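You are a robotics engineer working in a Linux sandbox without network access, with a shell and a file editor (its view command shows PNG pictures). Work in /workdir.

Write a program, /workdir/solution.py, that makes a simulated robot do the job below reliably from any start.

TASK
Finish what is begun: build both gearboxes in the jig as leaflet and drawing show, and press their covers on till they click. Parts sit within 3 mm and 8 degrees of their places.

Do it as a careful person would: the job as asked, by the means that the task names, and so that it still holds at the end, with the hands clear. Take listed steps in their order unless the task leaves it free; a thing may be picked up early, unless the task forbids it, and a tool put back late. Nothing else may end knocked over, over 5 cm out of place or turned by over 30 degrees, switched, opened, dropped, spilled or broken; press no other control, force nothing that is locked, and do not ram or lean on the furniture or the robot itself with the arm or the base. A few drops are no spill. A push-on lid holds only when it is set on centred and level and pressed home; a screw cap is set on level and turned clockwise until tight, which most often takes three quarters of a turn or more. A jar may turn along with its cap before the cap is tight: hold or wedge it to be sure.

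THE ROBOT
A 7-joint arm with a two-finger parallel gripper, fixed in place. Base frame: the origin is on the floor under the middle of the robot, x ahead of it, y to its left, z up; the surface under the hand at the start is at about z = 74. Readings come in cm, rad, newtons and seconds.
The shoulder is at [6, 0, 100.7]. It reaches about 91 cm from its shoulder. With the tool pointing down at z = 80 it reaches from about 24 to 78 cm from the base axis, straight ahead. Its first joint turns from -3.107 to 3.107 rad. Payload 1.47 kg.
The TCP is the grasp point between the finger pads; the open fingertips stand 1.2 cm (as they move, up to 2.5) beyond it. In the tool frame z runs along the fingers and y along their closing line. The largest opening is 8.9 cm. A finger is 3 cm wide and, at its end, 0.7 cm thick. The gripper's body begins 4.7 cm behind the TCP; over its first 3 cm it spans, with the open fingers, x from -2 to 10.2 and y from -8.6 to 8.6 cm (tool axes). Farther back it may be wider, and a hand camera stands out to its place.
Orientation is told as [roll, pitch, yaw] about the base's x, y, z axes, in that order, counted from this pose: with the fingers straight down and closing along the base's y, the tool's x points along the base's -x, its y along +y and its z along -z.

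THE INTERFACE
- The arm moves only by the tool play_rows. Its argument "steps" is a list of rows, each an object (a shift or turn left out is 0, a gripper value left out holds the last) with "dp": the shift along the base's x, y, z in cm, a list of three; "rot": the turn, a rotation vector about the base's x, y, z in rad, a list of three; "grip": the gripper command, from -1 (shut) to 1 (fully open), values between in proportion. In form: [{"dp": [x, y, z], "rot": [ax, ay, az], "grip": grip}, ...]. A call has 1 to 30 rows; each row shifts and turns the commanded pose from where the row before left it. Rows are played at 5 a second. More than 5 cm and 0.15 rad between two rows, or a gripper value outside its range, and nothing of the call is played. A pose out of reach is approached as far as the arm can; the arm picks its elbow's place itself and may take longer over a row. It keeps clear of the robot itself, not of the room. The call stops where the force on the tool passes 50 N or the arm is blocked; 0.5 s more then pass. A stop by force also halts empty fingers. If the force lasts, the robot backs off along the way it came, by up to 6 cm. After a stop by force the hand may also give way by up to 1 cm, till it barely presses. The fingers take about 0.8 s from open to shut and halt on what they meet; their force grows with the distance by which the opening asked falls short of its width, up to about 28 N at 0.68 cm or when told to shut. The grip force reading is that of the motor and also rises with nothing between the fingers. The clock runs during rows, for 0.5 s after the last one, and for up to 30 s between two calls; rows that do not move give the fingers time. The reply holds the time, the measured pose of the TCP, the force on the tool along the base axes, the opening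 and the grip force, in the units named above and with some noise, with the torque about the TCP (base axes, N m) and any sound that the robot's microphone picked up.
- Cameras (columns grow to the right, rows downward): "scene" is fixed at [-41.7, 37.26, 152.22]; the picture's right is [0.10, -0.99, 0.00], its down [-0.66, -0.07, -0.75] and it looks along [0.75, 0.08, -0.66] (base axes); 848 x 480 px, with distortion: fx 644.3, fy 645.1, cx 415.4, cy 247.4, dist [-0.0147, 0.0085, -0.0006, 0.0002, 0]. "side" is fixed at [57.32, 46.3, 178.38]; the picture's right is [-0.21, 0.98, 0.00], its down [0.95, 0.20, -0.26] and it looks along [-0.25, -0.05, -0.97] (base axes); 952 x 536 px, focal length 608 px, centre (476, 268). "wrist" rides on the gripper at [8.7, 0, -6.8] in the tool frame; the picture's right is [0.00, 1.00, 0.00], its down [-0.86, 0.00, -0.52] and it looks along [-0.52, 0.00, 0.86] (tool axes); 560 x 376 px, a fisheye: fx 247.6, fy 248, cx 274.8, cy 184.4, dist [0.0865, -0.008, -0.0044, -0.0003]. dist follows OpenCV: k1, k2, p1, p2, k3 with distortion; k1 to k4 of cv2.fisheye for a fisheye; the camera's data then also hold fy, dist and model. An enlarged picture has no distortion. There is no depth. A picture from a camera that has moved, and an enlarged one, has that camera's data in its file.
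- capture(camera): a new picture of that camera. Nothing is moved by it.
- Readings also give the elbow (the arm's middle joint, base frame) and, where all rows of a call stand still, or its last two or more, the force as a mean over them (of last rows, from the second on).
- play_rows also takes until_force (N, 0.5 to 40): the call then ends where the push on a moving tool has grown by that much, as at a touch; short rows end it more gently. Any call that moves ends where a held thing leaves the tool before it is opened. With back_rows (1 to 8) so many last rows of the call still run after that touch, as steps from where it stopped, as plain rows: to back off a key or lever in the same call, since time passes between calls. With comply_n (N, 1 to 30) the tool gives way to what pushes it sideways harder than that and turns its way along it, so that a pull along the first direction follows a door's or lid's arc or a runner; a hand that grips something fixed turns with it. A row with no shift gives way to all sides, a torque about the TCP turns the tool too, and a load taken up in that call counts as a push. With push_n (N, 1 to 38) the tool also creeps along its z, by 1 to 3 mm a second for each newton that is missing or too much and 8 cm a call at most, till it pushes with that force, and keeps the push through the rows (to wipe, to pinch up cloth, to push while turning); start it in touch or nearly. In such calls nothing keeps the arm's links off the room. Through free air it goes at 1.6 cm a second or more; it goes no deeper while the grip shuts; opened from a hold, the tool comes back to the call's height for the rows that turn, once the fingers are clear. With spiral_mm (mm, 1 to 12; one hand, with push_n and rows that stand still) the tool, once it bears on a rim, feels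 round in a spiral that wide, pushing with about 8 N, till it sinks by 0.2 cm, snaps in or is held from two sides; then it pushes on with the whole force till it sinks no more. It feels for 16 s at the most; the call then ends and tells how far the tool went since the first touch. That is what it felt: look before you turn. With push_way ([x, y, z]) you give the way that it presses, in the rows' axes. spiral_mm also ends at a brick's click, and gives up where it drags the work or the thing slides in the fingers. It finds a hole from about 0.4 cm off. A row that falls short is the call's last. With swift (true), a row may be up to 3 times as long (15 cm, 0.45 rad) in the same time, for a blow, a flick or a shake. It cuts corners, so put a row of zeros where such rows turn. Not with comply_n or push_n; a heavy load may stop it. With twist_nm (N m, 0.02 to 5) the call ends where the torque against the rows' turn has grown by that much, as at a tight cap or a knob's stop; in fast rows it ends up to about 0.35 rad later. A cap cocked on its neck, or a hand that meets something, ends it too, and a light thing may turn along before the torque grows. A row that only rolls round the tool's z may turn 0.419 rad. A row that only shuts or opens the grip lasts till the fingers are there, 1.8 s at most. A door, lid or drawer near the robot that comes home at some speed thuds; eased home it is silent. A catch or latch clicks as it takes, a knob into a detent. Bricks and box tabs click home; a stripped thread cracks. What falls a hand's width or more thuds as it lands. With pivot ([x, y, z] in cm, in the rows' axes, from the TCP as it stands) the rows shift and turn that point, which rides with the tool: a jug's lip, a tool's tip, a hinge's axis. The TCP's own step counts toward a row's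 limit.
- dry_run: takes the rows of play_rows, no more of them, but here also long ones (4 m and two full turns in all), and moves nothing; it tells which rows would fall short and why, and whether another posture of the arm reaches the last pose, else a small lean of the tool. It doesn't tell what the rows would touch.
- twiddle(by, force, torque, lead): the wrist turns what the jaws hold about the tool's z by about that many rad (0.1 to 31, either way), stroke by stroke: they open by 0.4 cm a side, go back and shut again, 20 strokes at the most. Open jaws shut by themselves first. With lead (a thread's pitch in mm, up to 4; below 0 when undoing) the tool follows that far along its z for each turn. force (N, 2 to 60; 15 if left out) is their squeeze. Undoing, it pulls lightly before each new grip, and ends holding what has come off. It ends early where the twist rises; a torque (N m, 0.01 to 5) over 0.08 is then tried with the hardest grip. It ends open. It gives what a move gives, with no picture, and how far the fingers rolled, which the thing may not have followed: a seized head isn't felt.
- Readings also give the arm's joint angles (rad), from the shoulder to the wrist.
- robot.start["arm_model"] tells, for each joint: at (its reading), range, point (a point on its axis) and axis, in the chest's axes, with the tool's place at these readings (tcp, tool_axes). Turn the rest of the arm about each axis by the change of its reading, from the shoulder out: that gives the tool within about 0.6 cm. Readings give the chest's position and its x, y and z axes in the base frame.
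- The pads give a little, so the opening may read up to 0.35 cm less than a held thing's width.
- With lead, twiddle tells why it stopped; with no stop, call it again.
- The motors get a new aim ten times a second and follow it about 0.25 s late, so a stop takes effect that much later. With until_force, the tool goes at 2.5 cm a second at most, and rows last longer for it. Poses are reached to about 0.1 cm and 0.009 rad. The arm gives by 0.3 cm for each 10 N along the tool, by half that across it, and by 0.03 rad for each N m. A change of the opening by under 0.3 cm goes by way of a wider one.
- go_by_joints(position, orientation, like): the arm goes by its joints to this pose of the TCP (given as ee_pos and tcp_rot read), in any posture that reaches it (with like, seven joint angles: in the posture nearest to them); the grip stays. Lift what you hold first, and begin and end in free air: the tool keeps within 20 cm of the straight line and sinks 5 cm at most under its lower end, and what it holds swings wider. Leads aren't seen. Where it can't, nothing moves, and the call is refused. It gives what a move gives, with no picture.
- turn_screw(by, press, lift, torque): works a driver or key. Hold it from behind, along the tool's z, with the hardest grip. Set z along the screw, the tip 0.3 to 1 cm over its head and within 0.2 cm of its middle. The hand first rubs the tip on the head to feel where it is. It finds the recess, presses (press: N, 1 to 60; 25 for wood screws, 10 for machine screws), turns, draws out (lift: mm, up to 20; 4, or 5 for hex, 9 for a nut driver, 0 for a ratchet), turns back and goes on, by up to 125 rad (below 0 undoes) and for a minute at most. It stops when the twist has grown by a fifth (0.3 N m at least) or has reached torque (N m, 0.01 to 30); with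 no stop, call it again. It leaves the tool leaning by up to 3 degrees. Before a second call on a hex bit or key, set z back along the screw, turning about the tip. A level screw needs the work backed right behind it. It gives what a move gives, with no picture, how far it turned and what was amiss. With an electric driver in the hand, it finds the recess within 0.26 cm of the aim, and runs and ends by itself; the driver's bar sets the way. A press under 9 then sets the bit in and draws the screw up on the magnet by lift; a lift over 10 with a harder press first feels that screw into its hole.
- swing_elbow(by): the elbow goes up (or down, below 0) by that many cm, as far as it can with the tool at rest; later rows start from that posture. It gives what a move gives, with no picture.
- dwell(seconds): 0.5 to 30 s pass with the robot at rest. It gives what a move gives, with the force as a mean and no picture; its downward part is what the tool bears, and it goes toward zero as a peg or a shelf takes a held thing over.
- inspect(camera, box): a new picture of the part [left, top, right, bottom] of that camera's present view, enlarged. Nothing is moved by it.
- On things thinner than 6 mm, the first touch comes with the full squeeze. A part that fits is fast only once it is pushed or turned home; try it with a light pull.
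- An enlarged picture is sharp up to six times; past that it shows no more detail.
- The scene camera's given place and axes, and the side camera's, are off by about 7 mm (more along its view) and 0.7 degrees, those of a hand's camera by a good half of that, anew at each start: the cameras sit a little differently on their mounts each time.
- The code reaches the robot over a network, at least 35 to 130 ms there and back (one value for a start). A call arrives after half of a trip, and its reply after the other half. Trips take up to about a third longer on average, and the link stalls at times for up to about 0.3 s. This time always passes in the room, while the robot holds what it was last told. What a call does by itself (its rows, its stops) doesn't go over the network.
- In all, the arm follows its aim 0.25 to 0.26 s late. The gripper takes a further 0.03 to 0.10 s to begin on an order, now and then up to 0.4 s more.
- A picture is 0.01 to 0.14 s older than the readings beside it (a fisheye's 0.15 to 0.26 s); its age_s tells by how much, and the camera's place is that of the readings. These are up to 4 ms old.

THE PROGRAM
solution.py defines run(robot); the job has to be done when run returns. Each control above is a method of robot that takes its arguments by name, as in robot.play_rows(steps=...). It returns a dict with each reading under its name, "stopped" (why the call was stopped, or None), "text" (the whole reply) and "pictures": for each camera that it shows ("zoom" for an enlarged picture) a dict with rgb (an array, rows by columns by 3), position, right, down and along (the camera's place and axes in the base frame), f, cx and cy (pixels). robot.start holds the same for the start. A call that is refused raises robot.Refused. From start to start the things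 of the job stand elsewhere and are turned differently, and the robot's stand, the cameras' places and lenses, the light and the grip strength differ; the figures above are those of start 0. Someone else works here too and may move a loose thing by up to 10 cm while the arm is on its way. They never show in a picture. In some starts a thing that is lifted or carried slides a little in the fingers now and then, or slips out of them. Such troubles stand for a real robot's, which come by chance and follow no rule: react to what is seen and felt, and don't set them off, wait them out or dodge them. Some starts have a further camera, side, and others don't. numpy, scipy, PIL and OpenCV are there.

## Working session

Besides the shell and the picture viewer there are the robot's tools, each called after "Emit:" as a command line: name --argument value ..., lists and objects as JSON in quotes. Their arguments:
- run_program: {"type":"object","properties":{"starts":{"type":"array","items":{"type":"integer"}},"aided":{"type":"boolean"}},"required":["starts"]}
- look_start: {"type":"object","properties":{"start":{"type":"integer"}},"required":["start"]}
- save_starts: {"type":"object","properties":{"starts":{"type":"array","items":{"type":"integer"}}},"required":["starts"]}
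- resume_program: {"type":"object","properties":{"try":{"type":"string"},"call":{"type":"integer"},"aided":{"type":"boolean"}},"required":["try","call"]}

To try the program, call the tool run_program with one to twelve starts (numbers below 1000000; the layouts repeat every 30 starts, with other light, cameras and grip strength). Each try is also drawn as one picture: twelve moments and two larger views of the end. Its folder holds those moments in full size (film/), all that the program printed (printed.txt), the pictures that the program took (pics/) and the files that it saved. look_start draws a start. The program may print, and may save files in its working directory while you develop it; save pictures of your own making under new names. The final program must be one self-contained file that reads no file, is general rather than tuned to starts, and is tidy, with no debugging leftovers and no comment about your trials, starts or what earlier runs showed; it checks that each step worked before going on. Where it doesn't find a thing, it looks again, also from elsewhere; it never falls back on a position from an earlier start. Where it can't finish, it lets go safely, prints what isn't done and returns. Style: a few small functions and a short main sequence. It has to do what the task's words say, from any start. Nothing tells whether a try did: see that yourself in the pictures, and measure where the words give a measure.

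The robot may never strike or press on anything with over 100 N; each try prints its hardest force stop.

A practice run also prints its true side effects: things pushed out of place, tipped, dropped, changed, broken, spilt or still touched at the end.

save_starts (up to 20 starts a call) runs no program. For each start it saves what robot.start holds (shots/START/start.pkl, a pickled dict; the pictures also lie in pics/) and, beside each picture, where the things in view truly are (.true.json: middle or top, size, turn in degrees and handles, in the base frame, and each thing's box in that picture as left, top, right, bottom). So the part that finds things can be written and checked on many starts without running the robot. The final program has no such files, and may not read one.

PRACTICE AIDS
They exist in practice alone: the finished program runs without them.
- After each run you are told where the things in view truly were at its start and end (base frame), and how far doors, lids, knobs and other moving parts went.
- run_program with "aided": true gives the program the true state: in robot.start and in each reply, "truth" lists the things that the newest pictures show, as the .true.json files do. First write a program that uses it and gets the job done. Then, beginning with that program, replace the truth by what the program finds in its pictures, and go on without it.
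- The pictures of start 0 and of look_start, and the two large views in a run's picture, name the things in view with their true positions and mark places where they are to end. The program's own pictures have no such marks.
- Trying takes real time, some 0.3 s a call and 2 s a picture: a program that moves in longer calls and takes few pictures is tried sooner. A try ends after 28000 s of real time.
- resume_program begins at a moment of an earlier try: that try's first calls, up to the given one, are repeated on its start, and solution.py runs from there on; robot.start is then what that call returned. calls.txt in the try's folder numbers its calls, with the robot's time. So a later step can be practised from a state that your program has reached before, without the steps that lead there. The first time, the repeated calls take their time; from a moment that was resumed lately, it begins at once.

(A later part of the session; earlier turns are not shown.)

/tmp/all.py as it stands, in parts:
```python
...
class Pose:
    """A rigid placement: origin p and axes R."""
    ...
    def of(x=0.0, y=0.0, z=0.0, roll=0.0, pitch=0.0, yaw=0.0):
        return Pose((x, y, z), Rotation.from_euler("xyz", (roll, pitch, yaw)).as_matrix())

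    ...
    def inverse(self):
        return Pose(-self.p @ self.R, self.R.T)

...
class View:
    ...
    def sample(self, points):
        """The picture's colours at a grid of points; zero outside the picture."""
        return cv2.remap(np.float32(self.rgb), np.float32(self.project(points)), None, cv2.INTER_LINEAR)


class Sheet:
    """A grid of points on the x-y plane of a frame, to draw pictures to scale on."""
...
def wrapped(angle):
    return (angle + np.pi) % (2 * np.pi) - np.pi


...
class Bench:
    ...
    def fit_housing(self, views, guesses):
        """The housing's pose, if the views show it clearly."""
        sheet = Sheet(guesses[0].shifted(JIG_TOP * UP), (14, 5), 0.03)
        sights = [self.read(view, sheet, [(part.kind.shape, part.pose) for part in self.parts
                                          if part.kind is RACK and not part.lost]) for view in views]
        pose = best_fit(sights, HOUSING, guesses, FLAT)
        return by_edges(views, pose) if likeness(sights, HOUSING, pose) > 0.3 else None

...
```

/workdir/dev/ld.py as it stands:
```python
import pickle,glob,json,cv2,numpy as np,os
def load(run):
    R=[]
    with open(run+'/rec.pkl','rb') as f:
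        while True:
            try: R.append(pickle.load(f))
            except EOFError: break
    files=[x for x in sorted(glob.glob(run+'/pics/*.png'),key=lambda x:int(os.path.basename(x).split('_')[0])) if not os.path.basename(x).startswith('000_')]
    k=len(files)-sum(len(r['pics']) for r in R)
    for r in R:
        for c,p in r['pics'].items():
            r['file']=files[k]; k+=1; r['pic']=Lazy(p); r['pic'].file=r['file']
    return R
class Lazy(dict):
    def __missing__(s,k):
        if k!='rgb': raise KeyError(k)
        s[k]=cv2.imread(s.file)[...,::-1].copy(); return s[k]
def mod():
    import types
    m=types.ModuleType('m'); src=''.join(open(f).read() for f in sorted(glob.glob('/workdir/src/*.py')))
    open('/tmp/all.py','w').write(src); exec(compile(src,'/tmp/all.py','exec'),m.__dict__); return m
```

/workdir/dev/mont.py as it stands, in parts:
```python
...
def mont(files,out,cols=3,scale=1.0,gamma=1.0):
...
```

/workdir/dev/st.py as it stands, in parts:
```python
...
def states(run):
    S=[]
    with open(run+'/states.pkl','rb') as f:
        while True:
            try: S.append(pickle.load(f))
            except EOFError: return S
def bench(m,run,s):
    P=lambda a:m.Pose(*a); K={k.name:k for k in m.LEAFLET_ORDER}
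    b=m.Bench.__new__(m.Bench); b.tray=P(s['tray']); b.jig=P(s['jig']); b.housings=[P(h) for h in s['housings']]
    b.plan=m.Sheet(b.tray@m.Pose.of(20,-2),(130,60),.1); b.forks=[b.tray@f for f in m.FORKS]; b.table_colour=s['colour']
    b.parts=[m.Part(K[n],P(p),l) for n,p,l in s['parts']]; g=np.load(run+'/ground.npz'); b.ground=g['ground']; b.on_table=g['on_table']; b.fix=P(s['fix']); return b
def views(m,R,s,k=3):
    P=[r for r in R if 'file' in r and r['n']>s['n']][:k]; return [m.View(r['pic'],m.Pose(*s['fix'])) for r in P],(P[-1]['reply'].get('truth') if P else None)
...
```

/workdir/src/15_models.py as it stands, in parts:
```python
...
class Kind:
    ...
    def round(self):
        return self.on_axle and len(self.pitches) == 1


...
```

```bash
cd /workdir; python3 dev/brief.py runs/021_*; for r in runs/021_*; do echo $r; grep TRIAL $r/log.txt | sed -e 's/ [0-9]*s\] TRIAL//' -e 's/ wheel//' -e 's/  */ /g' -e 's/0\././g' | cut -c1-170; done
```

```text
== 021_start1 [1087 1957s] end 523 stopped a stop pawl couldn't be brought to its seat
    moto1 116:stage | crow0 205:far 205:sqT 235:stage | crow1 286:stage | crow0 338:stage | crow1 396:stage | crow0 453:hi0.17 453:sqT 479:stage | crow1 536:hi0.15 536:sqT 559:stage | crow0 619:hi0.13 619:sqT | crow1 685:hi0.14 685:sqT 716:hi0.12 716:sqT | stop1 818:NONE 818:sweep 831:stage 838:PICK FAILED 847:stage 856:PICK FAILED 865:stage 890:stage 915:stage 939:stage 963:stage 991:stage 994:touch 996:PICK FAILED 1007:stage 1010:touch 1012:PICK FAILED 1021:stage 1054:SETTLE 1082:stage 1085:touch
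== 021_start11 [1698 2576s] end 271 
    crow0 190:stage | crow1 221:touch 237:hi0.14 237:sqT 244:PICK FAILED 257:hi0.18 257:sqT 286:stage | crow0 352:hi0.16 352:sqT 385:far 385:NO MOVE 394:far 394:stage 400:PICK FAILED 409:far 409:stage 421:PICK FAILED 430:far 430:stage 454:stage 514:stage | crow1 588:stage | crow0 661:stage | crow1 733:stage | step0 953:touch | cam0 1053:stage | cam1 1124:stage | cam0 1207:stage | cam1 1270:stage | cam0 1354:hi0.17 1354:sqT 1384:stage | cam1 1449:stage | cove1 1697:touch
== 021_start22 [1586 2427s] end 389 stopped a rack couldn't be brought to its seat
    moto0 73:stage | crow0 205:stage | crow1 267:stage | crow0 324:stage | crow1 377:stage | crow0 402:stage 467:stage | crow1 525:hi0.16 525:sqT 561:stage | crow0 586:stage | stop1 749:touch | cam0 874:stage | cam1 926:stage | cam0 978:stage | cam1 1043:stage | cam0 1074:touch 1100:stage | cam1 1157:stage | cam0 1221:hi0.12 1221:sqT 1227:PICK FAILED 1240:hi0.16 1240:sqT 1248:PICK FAILED 1261:hi0.16 1261:sqT 1272:SETTLE 1288:hi0.17 1288:stage 1294:PICK FAILED 1303:far 1303:sqT | rack1 1417:stage 1473:ERR0.4 1477:hi0.25 1477:NO MOVE 1486:ERR0.4 1490:hi0.29 1490:NO MOVE 1503:hi0.29 1503:NO MOVE 1512:ERR0.4 1516:hi0.23 1516:NO MOVE 1529:hi0.27 1529:NO MOVE 1542:hi0.26 1542:NO MOVE 1555:hi0.26 1555:NO MOVE 1568:hi0.26 1568:NO MOVE 1577:ERR0.4
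== 021_start4 [1404 2107s] end 355 stopped a rack couldn't be brought to its seat
    moto0 73:stage | crow0 203:stage | crow1 255:hi0.17 255:sqT 280:stage | crow0 343:stage | crow1 391:hi0.16 391:sqT 430:touch 431:stage | crow0 482:hi0.17 482:sqT 488:PICK FAILED 501:stage | crow1 557:stage | crow1 625:touch | cam0 849:stage | cam1 901:stage | cam0 954:stage | cam1 1002:stage | cam0 1054:stage | cam1 1101:stage | rack1 1267:hi0.23 1267:stage 1292:PICK FAILED 1305:hi0.24 1305:NO MOVE 1318:hi0.26 1318:NO MOVE 1329:ERR0.4 1329:far 1329:NO MOVE 1338:ERR0.4 1342:hi0.26 1342:NO MOVE 1355:hi0.27 1355:NO MOVE 1364:ERR0.4 1364:far 1364:NO MOVE 1373:ERR0.4 1377:hi0.28 1377:NO MOVE
== 021_start6 [1312 1926s] end 203 
    crow0 200:stage | crow1 254:stage | crow0 306:stage | crow1 367:stage | crow0 427:hi0.18 427:sqT 433:PICK FAILED 446:stage | crow1 497:stage | cam0 775:stage | cam1 826:stage | cam0 876:stage | cam1 937:stage | cam0 999:stage | cam1 1053:stage | cove0 1239:touch 1245:touch 1249:touch 1253:touch | cove1 1267:stage
== 021_start8 [1602 2406s] end 298 
    moto0 86:PICK FAILED 95:NONE 95:sweep | crow0 219:stage | crow1 287:far 287:sqT 321:stage 331:DROPPED | crow0 379:stage | crow1 390:sweep 407:stage | crow0 443:stage 505:stage 525:touch | crow1 566:stage | crow1 666:hi0.16 666:sqT 674:PICK FAILED 687:hi0.16 687:sqT 693:PICK FAILED | cam0 936:stage | cam1 1005:hi0.13 1005:sqT 1040:stage | cam0 1097:stage | cam1 1159:hi0.13 1159:sqT 1191:stage | cam0 1254:stage | cam1 1312:stage | rack0 1468:far 1468:NO MOVE 1477:far 1477:NO MOVE 1486:far 1486:NO MOVE
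runs/021_start1
[194 crown 0 A at [ . -.02 -. ] w2.19 held(.09,-.05,2.6 t89 y-9.0) w2.81 open(.58,.02,2.1 t90 y85.0)
[271 crown 1 C at [-. -. .05] w2.18 held(-.04,.06,2.6 t89 y-9.0) w4.54 open(-.11,-.01,2.0 t97 y89.0)
[323 crown 0 B at [ .03 -.01 .02] w2.23 held(.05,-.01,2.6 t91 y-88.0) w2.26 open(-.03,.06,1.8 t90 y-89.0)
[381 crown 1 D at [-.02 -.02 -.03] w2.21 held(-.05,.02,2.4 t89 y89.0) w2.8 open(-.05,.02,1.8 t90 y-9.0)
[438 crown 0 C at [.03 .02 .02] w2.2 held(.05,-.01,2.6 t90 y-9.0) w4.47 open(.26,-.08,2.0 t98 y-44.0)
[521 crown 1 A at [ .02 -.01 .02] w2.22 held(-.05,.01,2.7 t91 y89.0) w2.8 open(-.05,-.13,2.0 t97 y89.0)
[604 crown 0 D at [ .03 .04 -.04] w2.19 held(.05,.02,2.3 t90 y-9.0) w2.84 open(-.02,-.06,2.0 t97 y-65.0)
[670 crown 1 B at [-.01 -.03 .01] w2.19 held(.04,-.05,2.6 t88 y-89.0) w2.23 open(.04,-.05,2.0 t97 y89.0)
runs/021_start11
[175 crown 0 A at [-.03 -. .02] w2.21 held(.07,-.02,2.7 t90 y-9.0) w2.79 open(.00,.05,1.8 t90 y-9.0)
[337 crown 0 B at [ .03 -.03 -.01] w2.15 held(.07,-.02,3.0 t100 y-88.0) w2.28 open(.35,-.02,2.0 t97 y-74.0) reclosed(.35,-.02,2.0 t97 y-74.0)
[499 crown 0 B at [-.01 -.02 .02] w2.18 held(-.00,.01,2.7 t91 y-9.0) w2.27 open(.07,-.06,2.0 t97 y65.0) reclosed(.07,.08,1.8 t90 y88.0)
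[573 crown 1 D at [ .01 -.02 -.04] w2.2 held(.09,-.02,2.3 t90 y-9.0) w2.78 open(.09,-.02,1.8 t90 y-89.0)
[646 crown 0 C at [-.01 -.02 .01] w2.19 held(-.02,.01,2.7 t90 y-87.0) w4.54 open(.05,-.06,1.8 t90 y88.0)
[718 crown 1 A at [ . .02 -. ] w2.2 held(.01,-.00,2.7 t93 y-89.0) w2.79 open(.01,-.00,1.8 t90 y-9.0)
[784 crown 0 D at [ .03 -.01 -.04] w2.23 held(.04,.00,2.4 t90 y-89.0) w2.78 open(.04,.00,1.8 t90 y-9.0)
[832 crown 1 B at [ .03 -.02 .03] w2.18 held(.11,-.01,2.7 t90 y-89.0) w2.27 open(.04,.06,1.8 t90 y89.0)
[1038 cam 0 A at [-.02 .02 -.01] w2.21 held(.04,.03,2.6 t89 y-9.0) w2.8 open(.04,.03,1.8 t90 y-9.0)
[1109 cam 1 C at [-. .02 .02] w2.18 held(.08,.02,2.6 t91 y-9.0) w4.52 open(.01,.09,1.8 t90 y-9.0)
[1192 cam 0 B at [ . -.01 .01] w2.21 held(.10,-.04,2.7 t90 y-9.0) w2.32 open(.10,-.04,1.8 t90 y-9.0)
[1253 cam 1 D at [-.02 .02 .03] w2.2 held(.21,.02,2.4 t91 y-9.0) w2.8 open(-.01,-.05,1.8 t90 y-9.0)
[1339 cam 0 C at [-. .02 .08] w2.17 held(.14,.04,2.7 t91 y-88.0) w4.52 open(.14,.04,2.0 t98 y-79.0)
[1434 cam 1 A at [-.04 .03 -.03] w2.21 held(-.07,.04,2.6 t93 y-87.0) w2.82 open(.07,.04,1.8 t90 y-9.0)
[1499 cam 0 D at [ .01 -.01 -.03] w2.18 held(.03,.05,2.4 t91 y-89.0) w2.79 open(.03,.05,1.8 t90 y-89.0)
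[1536 cam 1 B at [-.02 . -.02] w2.22 held(.03,.03,2.6 t90 y-89.0) w2.22 open(-.04,-.05,1.8 t90 y-9.0)
runs/021_start22
[190 crown 0 A at [-.02 .02 .04] w2.17 held(.05,.01,2.6 t90 y-9.0) w2.8 open(.05,.01,1.8 t90 y-9.0)
[252 crown 1 C at [ .03 -.03 -.01] w2.19 held(-.01,-.04,2.6 t90 y-9.0) w4.52 open(-.01,.10,1.8 t90 y-89.0)
[309 crown 0 B at [-.01 .01 -.01] w2.21 held(.04,.03,2.6 t89 y-89.0) w2.27 open(.04,.03,1.8 t90 y89.0)
[362 crown 1 D at [ .01 -.01 .01] w2.21 held(.04,-.03,2.3 t89 y89.0) w2.86 open(.04,-.03,1.8 t90 y-9.0)
[452 crown 0 C at [-.02 .03 .04] w2.2 held(.03,.05,2.5 t89 y-89.0) w4.5 open(.10,-.02,1.8 t90 y-9.0)
[510 crown 1 A at [-. -.03 -. ] w2.21 held(.13,-.08,2.5 t90 y-9.0) w2.82 open(.20,-.00,2.0 t98 y-81.0) reclosed(.20,-.00,2.0 t98 y-81.0)
[634 crown 0 D at [ . -.03 -.01] w2.19 held(-.04,-.03,2.3 t89 y89.0) w2.85 open(.03,.05,1.8 t90 y89.0)
[676 crown 1 B at [ .02 -.01 -.04] w2.2 held(.01,-.01,2.7 t90 y-9.0) w2.26 open(.08,-.08,1.8 t90 y-9.0)
[859 cam 0 A at [-. .01 .02] w2.21 held(.04,.03,2.7 t90 y-9.0) w2.81 open(.04,.03,2.0 t97 y85.0)
[911 cam 1 C at [-.01 -.02 -.01] w2.21 held(-.02,.00,2.6 t90 y-9.0) w4.53 open(-.02,.15,1.8 t90 y-9.0)
[963 cam 0 B at [ .01 .01 -.04] w2.18 held(-.00,.02,2.6 t93 y-89.0) w2.22 open(.14,.02,1.8 t90 y-9.0)
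[1028 cam 1 D at [-.01 -.01 .02] w2.22 held(-.03,.01,2.4 t91 y-89.0) w2.8 open(-.03,.01,2.0 t97 y89.0)
[1085 cam 0 C at [.01 .03 .06] w2.19 held(.06,.02,2.7 t90 y-9.0) w4.51 open(-.01,-.05,1.8 t90 y89.0)
[1142 cam 1 A at [.01 . .01] w2.22 held(-.00,.01,2.6 t90 y-9.0) w2.78 open(.14,.01,1.8 t90 y89.0)
[1206 cam 0 D at [ .02 -.04 -.04] w2.21 held(-.02,-.01,2.3 t90 y89.0) w2.87 open(.05,-.08,2.0 t97 y88.0)
[1355 cam 1 B at [-.02 .02 -.04] w2.19 held(.08,.02,2.5 t90 y-89.0) w2.28 open(.01,.09,1.8 t90 y-89.0)
runs/021_start4
[188 crown 0 A at [ .03 -.02 .01] w2.19 held(.06,.00,2.6 t90 y-9.0) w2.8 open(.06,.00,1.8 t90 y89.0)
[240 crown 1 C at [ .02 -.02 -.04] w2.22 held(.10,.01,2.6 t89 y-9.0) w4.52 open(.20,.01,2.1 t90 y84.0) reclosed(.20,.01,2.1 t90 y84.0)
[328 crown 0 B at [ .03 -.01 -. ] w2.22 held(.06,.01,2.6 t90 y-9.0) w2.22 open(.06,.01,1.8 t90 y-9.0)
[376 crown 1 D at [ .01 -.01 .03] w2.21 held(.09,-.05,2.4 t91 y89.0) w2.85 open(-.21,-.05,2.0 t98 y81.0)
[467 crown 0 C at [.01 .02 .04] w2.21 held(.06,.04,2.7 t90 y-9.0) w4.51 open(-.04,-.06,2.0 t98 y85.0)
[542 crown 1 A at [-.02 .02 -.04] w2.2 held(.04,.03,2.6 t90 y-9.0) w2.81 open(.04,-.07,2.0 t97 y-89.0) reclosed(.04,.03,1.8 t90 y-89.0)
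[593 crown 0 D at [ . .03 -.03] w2.23 held(-.03,.01,2.3 t90 y-9.0) w2.84 open(.07,.11,1.8 t90 y-9.0)
[638 crown 1 B at [. .02 .01] w2.19 held(.06,.01,2.7 t91 y-9.0) w2.25 open(.06,.01,2.0 t97 y-87.0)
[834 cam 0 A at [-. -.03 .01] w2.22 held(.08,.02,2.7 t90 y-9.0) w2.8 open(-.02,.12,1.8 t90 y-9.0)
[886 cam 1 C at [ .03 .03 -.04] w2.22 held(.06,.02,2.6 t90 y-9.0) w4.52 open(-.04,.02,1.8 t90 y-9.0)
[939 cam 0 B at [ .02 -.01 -.02] w2.18 held(.03,-.00,2.6 t91 y-9.0) w2.29 open(.13,-.00,1.8 t90 y-9.0)
[987 cam 1 D at [-.01 -.01 -.04] w2.22 held(-.03,.01,2.4 t91 y-9.0) w2.78 open(.07,.01,1.8 t90 y-89.0)
[1039 cam 0 C at [-.01 .03 .01] w2.22 held(-.02,.01,2.6 t91 y89.0) w4.51 open(-.02,.01,1.8 t90 y-9.0)
[1086 cam 1 A at [-.02 -.03 -. ] w2.19 held(-.02,.02,2.7 t91 y-9.0) w2.78 open(.08,.02,1.8 t90 y-9.0)
[1136 cam 0 D at [-.02 .03 -.02] w2.23 held(.02,.02,2.4 t90 y-9.0) w2.82 open(.12,.12,1.8 t90 y89.0)
[1175 cam 1 B at [-. -.01 -.02] w2.18 held(.09,.03,2.7 t90 y-9.0) w2.18 open(.09,.03,2.0 t97 y-89.0) reclosed(.09,.13,1.8 t90 y-9.0)
runs/021_start6
[185 crown 0 A at [-.03 .03 -.04] w2.23 held(-.01,.00,2.6 t90 y-89.0) w2.78 open(-.01,-.14,1.8 t90 y-9.0)
[239 crown 1 C at [-.02 .01 -. ] w2.17 held(-.03,.03,2.7 t90 y89.0) w4.52 open(-.03,-.11,1.8 t90 y89.0)
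[291 crown 0 B at [ .03 -.02 .04] w2.18 held(.06,-.02,2.7 t90 y-89.0) w2.27 open(.06,-.02,1.8 t90 y-9.0)
[352 crown 1 D at [ .02 -.01 .02] w2.19 held(.05,-.01,2.4 t89 y-9.0) w2.81 open(-.02,-.08,1.8 t90 y-89.0)
[412 crown 0 C at [ .03 -.03 -.01] w2.19 held(.04,-.05,2.6 t90 y-9.0) w4.52 open(.04,-.05,2.0 t97 y-87.0) reclosed(.04,.09,2.0 t97 y-87.0)
[482 crown 1 A at [-.01 -.01 -.04] w2.19 held(-.03,.04,2.6 t90 y-9.0) w2.83 open(-.03,-.10,1.8 t90 y-9.0)
[531 crown 0 D at [ .01 -.02 .04] w2.2 held(.10,-.01,2.4 t90 y-9.0) w2.81 open(.03,-.08,1.8 t90 y-89.0)
[575 crown 1 B at [ .03 -. .05] w2.21 held(-.06,.03,2.6 t89 y89.0) w2.29 open(-.06,-.12,1.8 t90 y-9.0)
[760 cam 0 A at [ .02 .02 -.01] w2.2 held(.04,-.01,2.7 t90 y-9.0) w2.79 open(-.03,-.08,1.8 t90 y-9.0)
[811 cam 1 C at [ .01 -.01 -.02] w2.21 held(.01,.01,2.6 t90 y-9.0) w4.52 open(-.06,.08,1.8 t90 y-9.0)
[861 cam 0 B at [ . -.02 .04] w2.2 held(-.01,-.02,2.7 t90 y-89.0) w2.24 open(-.09,-.09,1.8 t90 y-89.0)
[922 cam 1 D at [-.02 .03 -. ] w2.18 held(-.07,.02,2.4 t89 y-9.0) w2.77 open(-.14,-.05,1.8 t90 y-89.0)
[984 cam 0 C at [-. .01 .02] w2.2 held(.00,-.02,2.7 t89 y-9.0) w4.54 open(.00,-.02,1.8 t90 y-9.0)
[1038 cam 1 A at [-. . .02] w2.2 held(-.03,.04,2.6 t89 y-9.0) w2.83 open(-.03,.04,1.8 t90 y-9.0)
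[1093 cam 0 D at [ . -. .01] w2.19 held(.03,-.02,2.4 t90 y-9.0) w2.83 open(.03,-.02,1.8 t90 y-9.0)
[1133 cam 1 B at [ .01 -.03 -.03] w2.21 held(-.04,-.02,2.6 t89 y-9.0) w2.28 open(-.04,-.02,1.8 t90 y-9.0)
runs/021_start8
[204 crown 0 A at [ . -.03 -.03] w2.22 held(-.01,-.05,2.6 t90 y-9.0) w2.8 open(.06,.02,1.8 t90 y89.0)
[276 crown 1 C at [ .01 -.03 .03] w2.17 held(.05,-.04,2.7 t89 y-9.0) w4.49 open(.69,-.10,2.1 t90 y-89.0)
[364 crown 0 B at [.02 .02 .02] w2.19 held(-.00,-.02,2.6 t91 y-9.0) w2.22 open(-.00,-.02,1.8 t90 y-9.0)
[488 crown 0 C at [ .03 .02 -.05] w2.19 held(.10,-.01,2.6 t91 y-9.0) w4.48 open(.03,-.08,1.8 t90 y88.0)
[551 crown 1 A at [-.02 -.03 .01] w2.22 held(-.00,-.02,2.6 t90 y-9.0) w2.81 open(.07,-.09,2.0 t83 y-85.0)
[610 crown 0 D at [. .02 .01] w2.18 held(-.02,-.01,2.4 t90 y88.0) w2.79 open(.05,-.08,1.8 t90 y-89.0)
[651 crown 1 B at [ .01 -.02 -.05] w2.2 held(-.06,-.02,2.7 t89 y-9.0) w2.28 open(-.06,-.02,2.0 t97 y84.0)
[921 cam 0 A at [-.03 .04 .05] w2.18 held(-.04,.06,2.7 t90 y-9.0) w2.79 open(.11,-.08,1.8 t90 y-9.0)
[990 cam 1 C at [ .01 -.01 -.02] w2.2 held(.05,.00,2.6 t89 y-9.0) w4.45 open(.05,.00,2.0 t98 y85.0) reclosed(-.02,.07,2.0 t97 y85.0)
[1082 cam 0 B at [-.02 -. -.03] w2.22 held(.05,.06,2.6 t90 y-9.0) w2.25 open(.05,-.08,1.8 t90 y-9.0)
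[1144 cam 1 D at [-.01 -.03 -. ] w2.18 held(.07,-.03,2.4 t89 y-9.0) w2.78 open(.00,.04,2.0 t83 y89.0)
[1239 cam 0 C at [.02 .01 .02] w2.19 held(.04,.01,2.6 t90 y-9.0) w4.49 open(-.03,-.06,1.8 t90 y-9.0)
[1297 cam 1 A at [ .02 -.02 -. ] w2.21 held(.12,-.00,2.6 t89 y-9.0) w2.81 open(.05,-.07,1.8 t90 y-9.0)
[1369 cam 0 D at [-.01 . .06] w2.2 held(-.09,-.01,2.4 t90 y-9.0) w2.84 open(.05,-.01,1.8 t90 y-9.0)
[1422 cam 1 B at [. .03 .08] w2.21 held(.08,-.02,2.8 t90 y-9.0) w2.27 open(.08,-.02,1.8 t90 y88.0)
```

```bash
cd /workdir; for r in 4 22 8; do echo == $r; sed -n '/install rack 0/,$p' runs/021_start$r/log.txt | cut -c1-150 | grep -v housing | head -24; done; echo; sed -n '/install cover 0/,$p' runs/021_start6/log.txt | cut -c1-170
```

```text
== 4
[1190 1675s] install rack 0
[1192 1678s]   unwind [0.175, -0.407, -0.506, 2.597, -0.241, 0.92, -1.721]
[1201 1690s]   measure rack [30.99  8.91  0.37] y-24 tilt 2 like 0.72 1s err 0.1 z0.3 t0
[1222 1721s]   measure rack [4.5  2.16 1.5 ] y1 tilt 3 like 0.57 1s err 0.1 z1.4 t0
[1222 1721s]   near rack [-0.04  0.    0.1 ] [3. 1. 1.]
[1226 1730s]   felt -0.01
[1226 1730s] install rack 1
[1235 1741s]   measure rack [ 28.81 -11.3    0.36] y96 tilt 3 like 0.68 1s err 0.1 z0.3 t0
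[1254 1784s]   unwind [0.169, -0.393, -0.541, 2.58, -0.251, 0.916, -1.754]
[1263 1793s]   measure rack [ 4.68 -2.09  1.59] y1 tilt 3 like 0.38 1s err 0.3 z1.7 t90
[1263 1793s]   near rack [0.1  0.16 0.19] [1. 2. 1.]
[1267 1802s]   FELT HIGH 0.23
[1267 1802s] STAGE rack  w 0.62 pick [ 8.13 -1.78  1.09] y1 [ 1. 15.] release [21.86 -9.14  0.38] y1 [ 0. 10.] tilt 3
[1292 1846s]   PICK FAILED 1.6 0.6200000000000006
[1301 1855s]   measure rack [ 4.24 -2.37  1.59] y-4 tilt 4 like 0.31 1s err 0.3 z1.7 t90
[1301 1855s]   near rack [-0.14 -0.18  0.19] [-2.  4. -4.]
[1305 1863s]   FELT HIGH 0.24
[1305 1863s] NO MOVE rack
[1305 1863s]   staging took 13
[1314 1885s]   measure rack [ 4.28 -2.39  1.59] y0 tilt 4 like 0.32 1s err 0.3 z1.7 t90
[1314 1885s]   near rack [-0.1  -0.21  0.19] [-1.  4.  0.]
[1318 1894s]   FELT HIGH 0.26
[1318 1894s] NO MOVE rack
[1318 1894s]   staging took 14
== 22
[1370 2008s] install rack 0
[1379 2020s]   measure rack [-7.28 11.7   0.28] y179 tilt 11 like 0.76 1s err 0.1 z0.3 t0
[1404 2062s]   measure rack [4.09 2.19 1.53] y0 tilt 5 like 0.50 1s err 0.1 z1.4 t0
[1404 2062s]   near rack [0.1  0.02 0.13] [ 5. -2.  1.]
[1408 2071s]   felt 0.02
[1408 2071s] install rack 1
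[1417 2082s]   measure rack [ 2.77 10.93  0.32] y-66 tilt 4 like 0.79 1s err 0.1 z0.3 t0
[1417 2082s] STAGE rack  w 4.60 pick [ 2.88 10.97  0.1 ] y24 [0. 0.] release [15.19 -1.4   0.15] y24 [0. 0.] tilt 0
[1447 2131s]   measure rack [15.18 -1.5   0.32] y-65 tilt 7 like 0.88 1s err 0.1 z0.3 t0
[1473 2172s]   measure rack [ 4.43 -2.05  1.58] y0 tilt 2 like 0.35 1s err 0.4 z1.7 t90
[1473 2172s]   near rack [0.1  0.16 0.18] [ 2. -1.  0.]
[1477 2181s]   FELT HIGH 0.25
[1477 2181s] NO MOVE rack
[1477 2181s]   staging took 11
[1486 2201s]   measure rack [ 4.49 -2.1   1.57] y-0 tilt 2 like 0.38 1s err 0.4 z1.7 t90
[1486 2201s]   near rack [0.18 0.12 0.17] [ 2. -1. -0.]
[1490 2210s]   FELT HIGH 0.29
[1490 2210s] NO MOVE rack
[1490 2210s]   staging took 11
[1499 2230s]   measure rack [ 4.52 -2.2   1.53] y-0 tilt 3 like 0.39 1s err 0.3 z1.7 t90
[1499 2230s]   near rack [ 0.2  -0.    0.13] [ 3.  0. -0.]
[1503 2239s]   FELT HIGH 0.29
[1503 2239s] NO MOVE rack
[1503 2239s]   staging took 12
== 8
[1437 2103s] install rack 0
[1446 2112s]   measure rack [9.84 4.88 0.31] y141 tilt 3 like 0.87 1s err 0.1 z0.3 t0
[1468 2144s]   measure rack [-4.51  1.99  1.57] y-175 tilt 52 like 0.63 8s err 0.1 z1.6 t47
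[1468 2144s]   NOT NEAR rack [ 0.07 -0.07  0.17] [52. -3.  5.]
[1468 2144s] NO MOVE rack
[1477 2169s]   measure rack [-4.52  1.97  1.53] y-175 tilt 53 like 0.63 8s err 0.1 z1.6 t46
[1477 2169s]   NOT NEAR rack [ 0.06 -0.09  0.13] [53. -3.  5.]
[1477 2169s] NO MOVE rack
[1486 2194s]   measure rack [-4.5   2.    1.57] y-175 tilt 51 like 0.61 8s err 0.1 z1.6 t46
[1486 2194s]   NOT NEAR rack [-0.01 -0.08  0.17] [51. -4.  5.]
[1486 2194s] NO MOVE rack
[1495 2218s]   measure rack [-4.55  1.94  1.47] y-179 tilt 2 like 0.53 7s err 0.1 z1.4 t0
[1495 2218s]   near rack [ 0.1  -0.04  0.07] [2. 1. 1.]
[1499 2233s]   felt -0.01
[1499 2233s] install rack 1
[1508 2243s]   measure rack [-25.64   9.77   0.27] y115 tilt 6 like 0.85 1s err 0.1 z0.3 t0
[1533 2282s]   measure rack [-4.64 -2.57  1.47] y-180 tilt 2 like 0.54 1s err 0.1 z1.4 t0
[1533 2282s]   near rack [-0.04  0.07  0.07] [1. 1. 0.]
[1537 2290s]   felt 0.01
[1537 2290s] install cover 0
[1546 2300s]   measure cover [-16.55  13.36   0.27] y-62 tilt 1 like 0.84 2s err 0.3 z0.5 t0
[1569 2352s]    # stopped in row 12: the force on the tool changed by as much as was asked; the commanded pose now lies on the row's line, as far alon
[1570 2353s]   pressed ['heard: snap']
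[1570 2353s] install cover 1

[1219 1761s] install cover 0
[1228 1774s]   measure cover [0.96 8.82 0.31] y-172 tilt 8 like 0.84 1s err 0.2 z0.5 t0
[1239 1802s]    # stopped in row 7: the force on the tool changed by as much as was asked; the commanded pose now lies on the row's line, as far along as the tool got  []
[1245 1811s]    # stopped in row 11: the force on the tool changed by as much as was asked; the commanded pose now lies on the row's line, as far along as the tool got  [
[1249 1818s]    # stopped in row 15: the force on the tool changed by as much as was asked; the commanded pose now lies on the row's line, as far along as the tool got  [
[1253 1825s]    # stopped in row 16: the force on the tool changed by as much as was asked; the commanded pose now lies on the row's line, as far along as the tool got  [
[1257 1833s]    # None  ['heard: snap'] [56.93, 30.66, 79.43] 0.87
[1258 1834s]   pressed ['heard: snap']
[1258 1834s] install cover 1
[1267 1848s]   measure cover [31.64  4.03  0.35] y53 tilt 0 like 0.85 2s err 0.2 z0.5 t0
[1267 1848s] STAGE cover  w 2.60 pick [31.49  3.82  0.49] y-127 [ 0. 15.] release [21.7  -8.84  0.54] y-127 [ 0. 15.] tilt 0
[1291 1888s]   measure cover [21.81 -8.7   0.36] y53 tilt 1 like 0.83 2s err 0.1 z0.5 t0
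[1311 1925s]    # stopped in row 13: the force on the tool changed by as much as was asked; the commanded pose now lies on the row's line, as far along as the tool got  [
[1312 1926s]   pressed ['heard: snap']
[1312 1926s] end 203
```

```bash
cd /workdir; sed -n '/install stop pawl 1/,$p' runs/021_start1/log.txt | cut -c1-170; cat dev/calls.py dev/mont.py dev/t_seat.py dev/ov.py
```

```text
[789 1158s] install stop pawl 1
[798 1168s]   measure stop pawl [-23.62   1.07   1.68] y-0 tilt 2 like 0.81 1s err 0.2 z1.5 t90
[806 1183s]    # stopped in row 1: the held thing left the tool; the commanded pose is now the measured one  [] [47.19, 19.64, 80.5] 1.77
[818 1196s]   measure stop pawl NONE 23s
[818 1196s] SWEEP [24.] -6
[822 1223s]   EXAMINE lost stop pawl [-10.59   0.03   1.  ] y142
[831 1240s]   measure stop pawl [-10.39  -0.21   0.29] y-120 tilt 157 like 0.76 24s err 0.2 z0.4 t90
[831 1240s] STAGE stop pawl  w 0.28 pick [-10.7    0.08   1.88] y-131 [ 3. 45.] release [-10.08  -6.97   1.31] y-98 [  0. -45.] tilt 67
[838 1285s]   PICK FAILED 1.27 0.28000000000000025
[847 1296s]   measure stop pawl [-10.4   -0.21   0.28] y-121 tilt 158 like 0.71 26s err 0.2 z0.4 t90
[847 1296s] STAGE stop pawl  w 0.28 pick [-10.71   0.07   1.87] y49 [ -3. -45.] release [-9.15 -7.16  1.32] y49 [-0. 45.] tilt 68
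[856 1345s]   PICK FAILED 1.29 0.28000000000000014
[865 1356s]   measure stop pawl [-10.32  -0.16   0.24] y-120 tilt 156 like 0.67 28s err 0.2 z0.4 t90
[865 1356s] STAGE stop pawl  w 0.28 pick [-10.48   0.29   1.54] y49 [ -3. -30.] release [-9.32 -7.37  1.34] y49 [ 0. 50.] tilt 76
[890 1425s]   measure stop pawl [-10.02 -10.85   0.26] y-116 tilt 157 like 0.79 26s err 0.2 z0.4 t90
[890 1425s] STAGE stop pawl  w 0.28 pick [-10.3  -10.61   1.16] y-116 [ 0. 30.] release [-9.96 -8.37  1.41] y-98 [  0. -45.] tilt 82
[915 1496s]   measure stop pawl [ -9.37 -11.53   0.29] y-118 tilt 169 like 0.77 23s err 0.1 z0.4 t90
[915 1496s] STAGE stop pawl  w 0.28 pick [ -9.73 -11.73   0.69] y-94 [-2. 15.] release [-9.48 -9.17  1.44] y-94 [ -0. -45.] tilt 109
[939 1559s]   measure stop pawl [ -9.33 -10.65   0.3 ] y-98 tilt 158 like 0.71 26s err 0.1 z0.4 t90
[939 1559s] STAGE stop pawl  w 0.28 pick [ -9.73 -10.95   1.57] y-97 [  0. -45.] release [ -9.66 -10.66   1.42] y-97 [-0. 25.] tilt 88
[963 1623s]   measure stop pawl [-7.88 -8.05  0.28] y-113 tilt 158 like 0.75 24s err 0.1 z0.4 t90
[963 1623s] STAGE stop pawl  w 0.28 pick [-8.1  -7.68  0.9 ] y-115 [ -0. -30.] release [-8.73 -9.74  1.78] y-115 [ 0. 30.] tilt 98
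[991 1695s]   measure stop pawl [-7.7  -8.36  0.25] y-110 tilt 158 like 0.73 27s err 0.2 z0.4 t90
[991 1695s] STAGE stop pawl  w 0.28 pick [-8.17 -8.7   1.43] y-101 [  3. -45.] release [ -8.42 -10.78   1.33] y-101 [ 0. 25.] tilt 88
[994 1731s]    # stopped in row 7: the force on the tool changed by as much as was asked; the commanded pose now lies on the row's line, as far along as the tool got  [] 
[996 1734s]   PICK FAILED 1.28 0.2799999999999999
[998 1741s]   unwind [0.595, -0.164, 0.007, 2.424, 0.002, 0.881, -1.754]
[1007 1754s]   measure stop pawl [-7.72 -8.36  0.29] y-106 tilt 158 like 0.60 31s err 0.1 z0.4 t90
[1007 1754s] STAGE stop pawl  w 0.28 pick [-8.18 -8.71  1.48] y-100 [  2. -45.] release [ -8.42 -10.79   1.33] y-100 [ 0. 25.] tilt 88
[1010 1790s]    # stopped in row 7: the force on the tool changed by as much as was asked; the commanded pose now lies on the row's line, as far along as the tool got  []
[1012 1792s]   PICK FAILED 1.28 0.28000000000000025
[1021 1803s]   measure stop pawl [-7.71 -8.38  0.24] y-111 tilt 159 like 0.63 26s err 0.2 z0.4 t90
[1021 1803s] STAGE stop pawl  w 0.28 pick [-8.14 -8.51  1.36] y-101 [  3. -45.] release [ -8.4  -10.65   1.51] y-101 [ 0. 25.] tilt 89
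[1054 1880s]   SETTLE failed [ 0.25  0.28  0.14  0.01 -0.    0.  ]
[1082 1919s]   measure stop pawl [-6.76 -8.49  0.28] y-88 tilt 158 like 0.71 24s err 0.1 z0.4 t90
[1082 1919s] STAGE stop pawl  w 0.28 pick [-7.11 -8.65  1.41] y-97 [ -2. -45.] release [ -7.82 -10.79   1.51] y-97 [ 0. 25.] tilt 88
[1085 1955s]    # stopped in row 7: the force on the tool changed by as much as was asked; the commanded pose now lies on the row's line, as far along as the tool got  []
[1087 1957s]   PICK FAILED 1.27 0.28000000000000025
[1087 1957s] end 523
import sys; sys.path.insert(0,'/workdir/dev')
from st import *
m=mod(); run=sys.argv[1]; R=load(run); a,b=int(sys.argv[2]),int(sys.argv[3]); S=states(run); s=[s for s in S if s['n']<=max(a,S[0]['n'])][-1]; tray=m.Pose(*s['tray']); J=m.Pose(m.Pose(*s['jig']).p,tray.R)
for r in R:
    if a<=r['n']<=b and r['name']!='inspect':
        d=r['reply']; k={x:y for x,y in r['args'].items() if x not in('steps','seconds','position','orientation','like')}; st=r['args'].get('steps',[])
        p=m.Pose.of(*d['ee_pos'],*d['tcp_rot'])
        print(r['n'],r['name'][:5],len(st) or '',k or '',f"g{(st[-1]['grip']+1)*4.45:.2f}" if st else '','->',J.inverse()(p.p),f"y{np.degrees(m.wrapped(p.yaw-J.yaw)):.0f} w{d['grip_width']} gf{d['grip_force']} F{d['ft_force']}",(d['stopped'] or '')[:50])
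import cv2,numpy as np,sys,glob
def mont(files,out,cols=3,scale=1.0,gamma=1.0):
    ims=[cv2.imread(x) if isinstance(x,str) else x for x in files]
    h=max(i.shape[0] for i in ims);w=max(i.shape[1] for i in ims)
    ims=[cv2.copyMakeBorder(i,0,h-i.shape[0],0,w-i.shape[1],0) for i in ims]
    while len(ims)%cols: ims.append(np.zeros_like(ims[0]))
    m=np.vstack([np.hstack(ims[i:i+cols]) for i in range(0,len(ims),cols)])
    if scale!=1: m=cv2.resize(m,None,fx=scale,fy=scale,interpolation=cv2.INTER_AREA if scale<1 else cv2.INTER_CUBIC)
    if gamma!=1: m=(255*(m/255.)**gamma).astype(np.uint8)
    cv2.imwrite(out,m,[1,92])
if __name__=='__main__':
    mont(sys.argv[5:],sys.argv[1],int(sys.argv[2]),float(sys.argv[3]),float(sys.argv[4]))
import sys; sys.path.insert(0,'/workdir/dev')
from st import *
m=mod(); ims=[]; run=sys.argv[1]; R=load(run); ns=list(map(int,sys.argv[2:]))
for s in [s for s in states(run) if s['kind']=='examine' and s['n'] in ns]:
    b=bench(m,run,s); V,T=views(m,R,s); part=b.parts[s['part']]
    h=min(b.housings,key=lambda h:abs(h.inverse()(s['guess'][0])[1])); h=b.fit_housing(V,[h]); seat=h@m.Pose(part.kind.seat); sh=m.Sheet(seat,(6.2,3) if part.kind is m.RACK else (4.4,3),.0125)
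    print(s['n'],part.kind.name,near(T,part.kind.name,seat.p))
    for v in V:
        im=(255*np.clip(v.sample(sh.points)/220,0,1)**.7).astype(np.uint8)[...,::-1].copy()
        for pc in part.kind.shape.pieces:
            rays=seat(pc)-v.camera.p; c=sh.cells(v.camera.p+rays*(seat.p[2]-v.camera.p[2])/rays[:,2:]); cv2.polylines(im,[cv2.convexHull((c*16).astype(np.int32))],True,(0,0,255),1,cv2.LINE_AA,4)
        ims.append(im[::-1])
mont(ims,'v/a.jpg',3 if len(ns)<5 else 6)
import cv2,numpy as np
def overlay(m,view,shape,pose,scale=1,crop=None,img=None,col=(0,0,255)):
    im=view.rgb[...,::-1].copy() if img is None else img
    if scale!=1 and img is None: im=cv2.resize(im,None,fx=scale,fy=scale,interpolation=cv2.INTER_CUBIC)
    for v in np.split(shape.corners,shape.splits):
        p=(view.project(pose(v))+.5)*scale-.5
        cv2.polylines(im,[cv2.convexHull((p*16).astype(np.int32))],True,col,1,cv2.LINE_AA,4)
    if crop:
        c=(view.project(pose.p)+.5)*scale; im=cv2.getRectSubPix(im,(crop,crop),(float(round(c[0])),float(round(c[1]))))
    return im
def cal(m,run):
    import pickle; a=pickle.load(open(run+'/cal.pkl','rb')); return m.Pose(a[0],a[1]),m.Pose(a[2],a[3])
def tablecol(m,view,tray):
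    sh=m.Sheet(tray@m.Pose.of(0,-11),(20,8),.2); px=view.sample(sh.points).reshape(-1,3); return np.median(px[px.sum(1)>0],0)
```

```bash
cd /workdir; cat > dev/t_end.py <<'EOF'
import sys; sys.path.insert(0,'/workdir/dev')
from st import *
m=mod(); ims=[]
for a in sys.argv[1:]:
    run,n=a.split(':'); R=load(run); s=[s for s in states(run) if s['kind']=='examine' and s['n']<=int(n)][-1]
    b=bench(m,run,s); V,T=views(m,R,s)
    h=min(b.housings,key=lambda h:abs(h.inverse()(s['guess'][0])[1])); h=b.fit_housing(V,[h]); sh=m.Sheet(h@m.Pose.of(4.2,0,2.0),(7,4),.0125)
    print(a,'housing in jig',b.jig.inverse()(h.p),np.degrees(m.wrapped(h.yaw-b.jig.yaw)).round(1),[h.inverse()(v.camera.p).round() for v in V])
    for v in V:
        im=(255*np.clip(v.sample(sh.points)/230,0,1)**.7).astype(np.uint8)[...,::-1].copy()[::-1].copy()
        for x in range(1,8): cv2.line(im,(int((x-.7)/.0125),0),(int((x-.7)/.0125),8),(0,0,255),1); cv2.putText(im,str(x),(int((x-.7)/.0125)+2,18),0,.45,(0,0,255))
        for y in (-1,-.5,0,.5,1): cv2.line(im,(548,int((2-y)/.0125)),(560,int((2-y)/.0125)),(0,0,255),1)
        ims.append(im)
mont(ims,'v/a.jpg',3)
EOF
python3 dev/t_end.py runs/021_start4:1222 runs/021_start4:1263 runs/021_start8:1468 runs/021_start22:1473
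```

```text
runs/021_start4:1222 housing in jig [0.16 2.17 0.  ] -0.2 [array([ 4.,  0., 16.]), array([-2., -5., 16.]), array([-2.,  6., 16.])]
runs/021_start4:1263 housing in jig [ 0.19 -2.23  0.  ] -0.5 [array([ 4.,  0., 16.]), array([-2., -5., 16.]), array([-2.,  6., 16.])]
runs/021_start8:1468 housing in jig [-0.08  1.9   0.  ] -179.8 [array([ 3.,  0., 16.]), array([-3., -5., 16.]), array([-2.,  5., 15.])]
runs/021_start22:1473 housing in jig [-0.05 -2.19  0.  ] -0.2 [array([ 3., -0., 16.]), array([-2., -6., 16.]), array([-2.,  5., 16.])]
```

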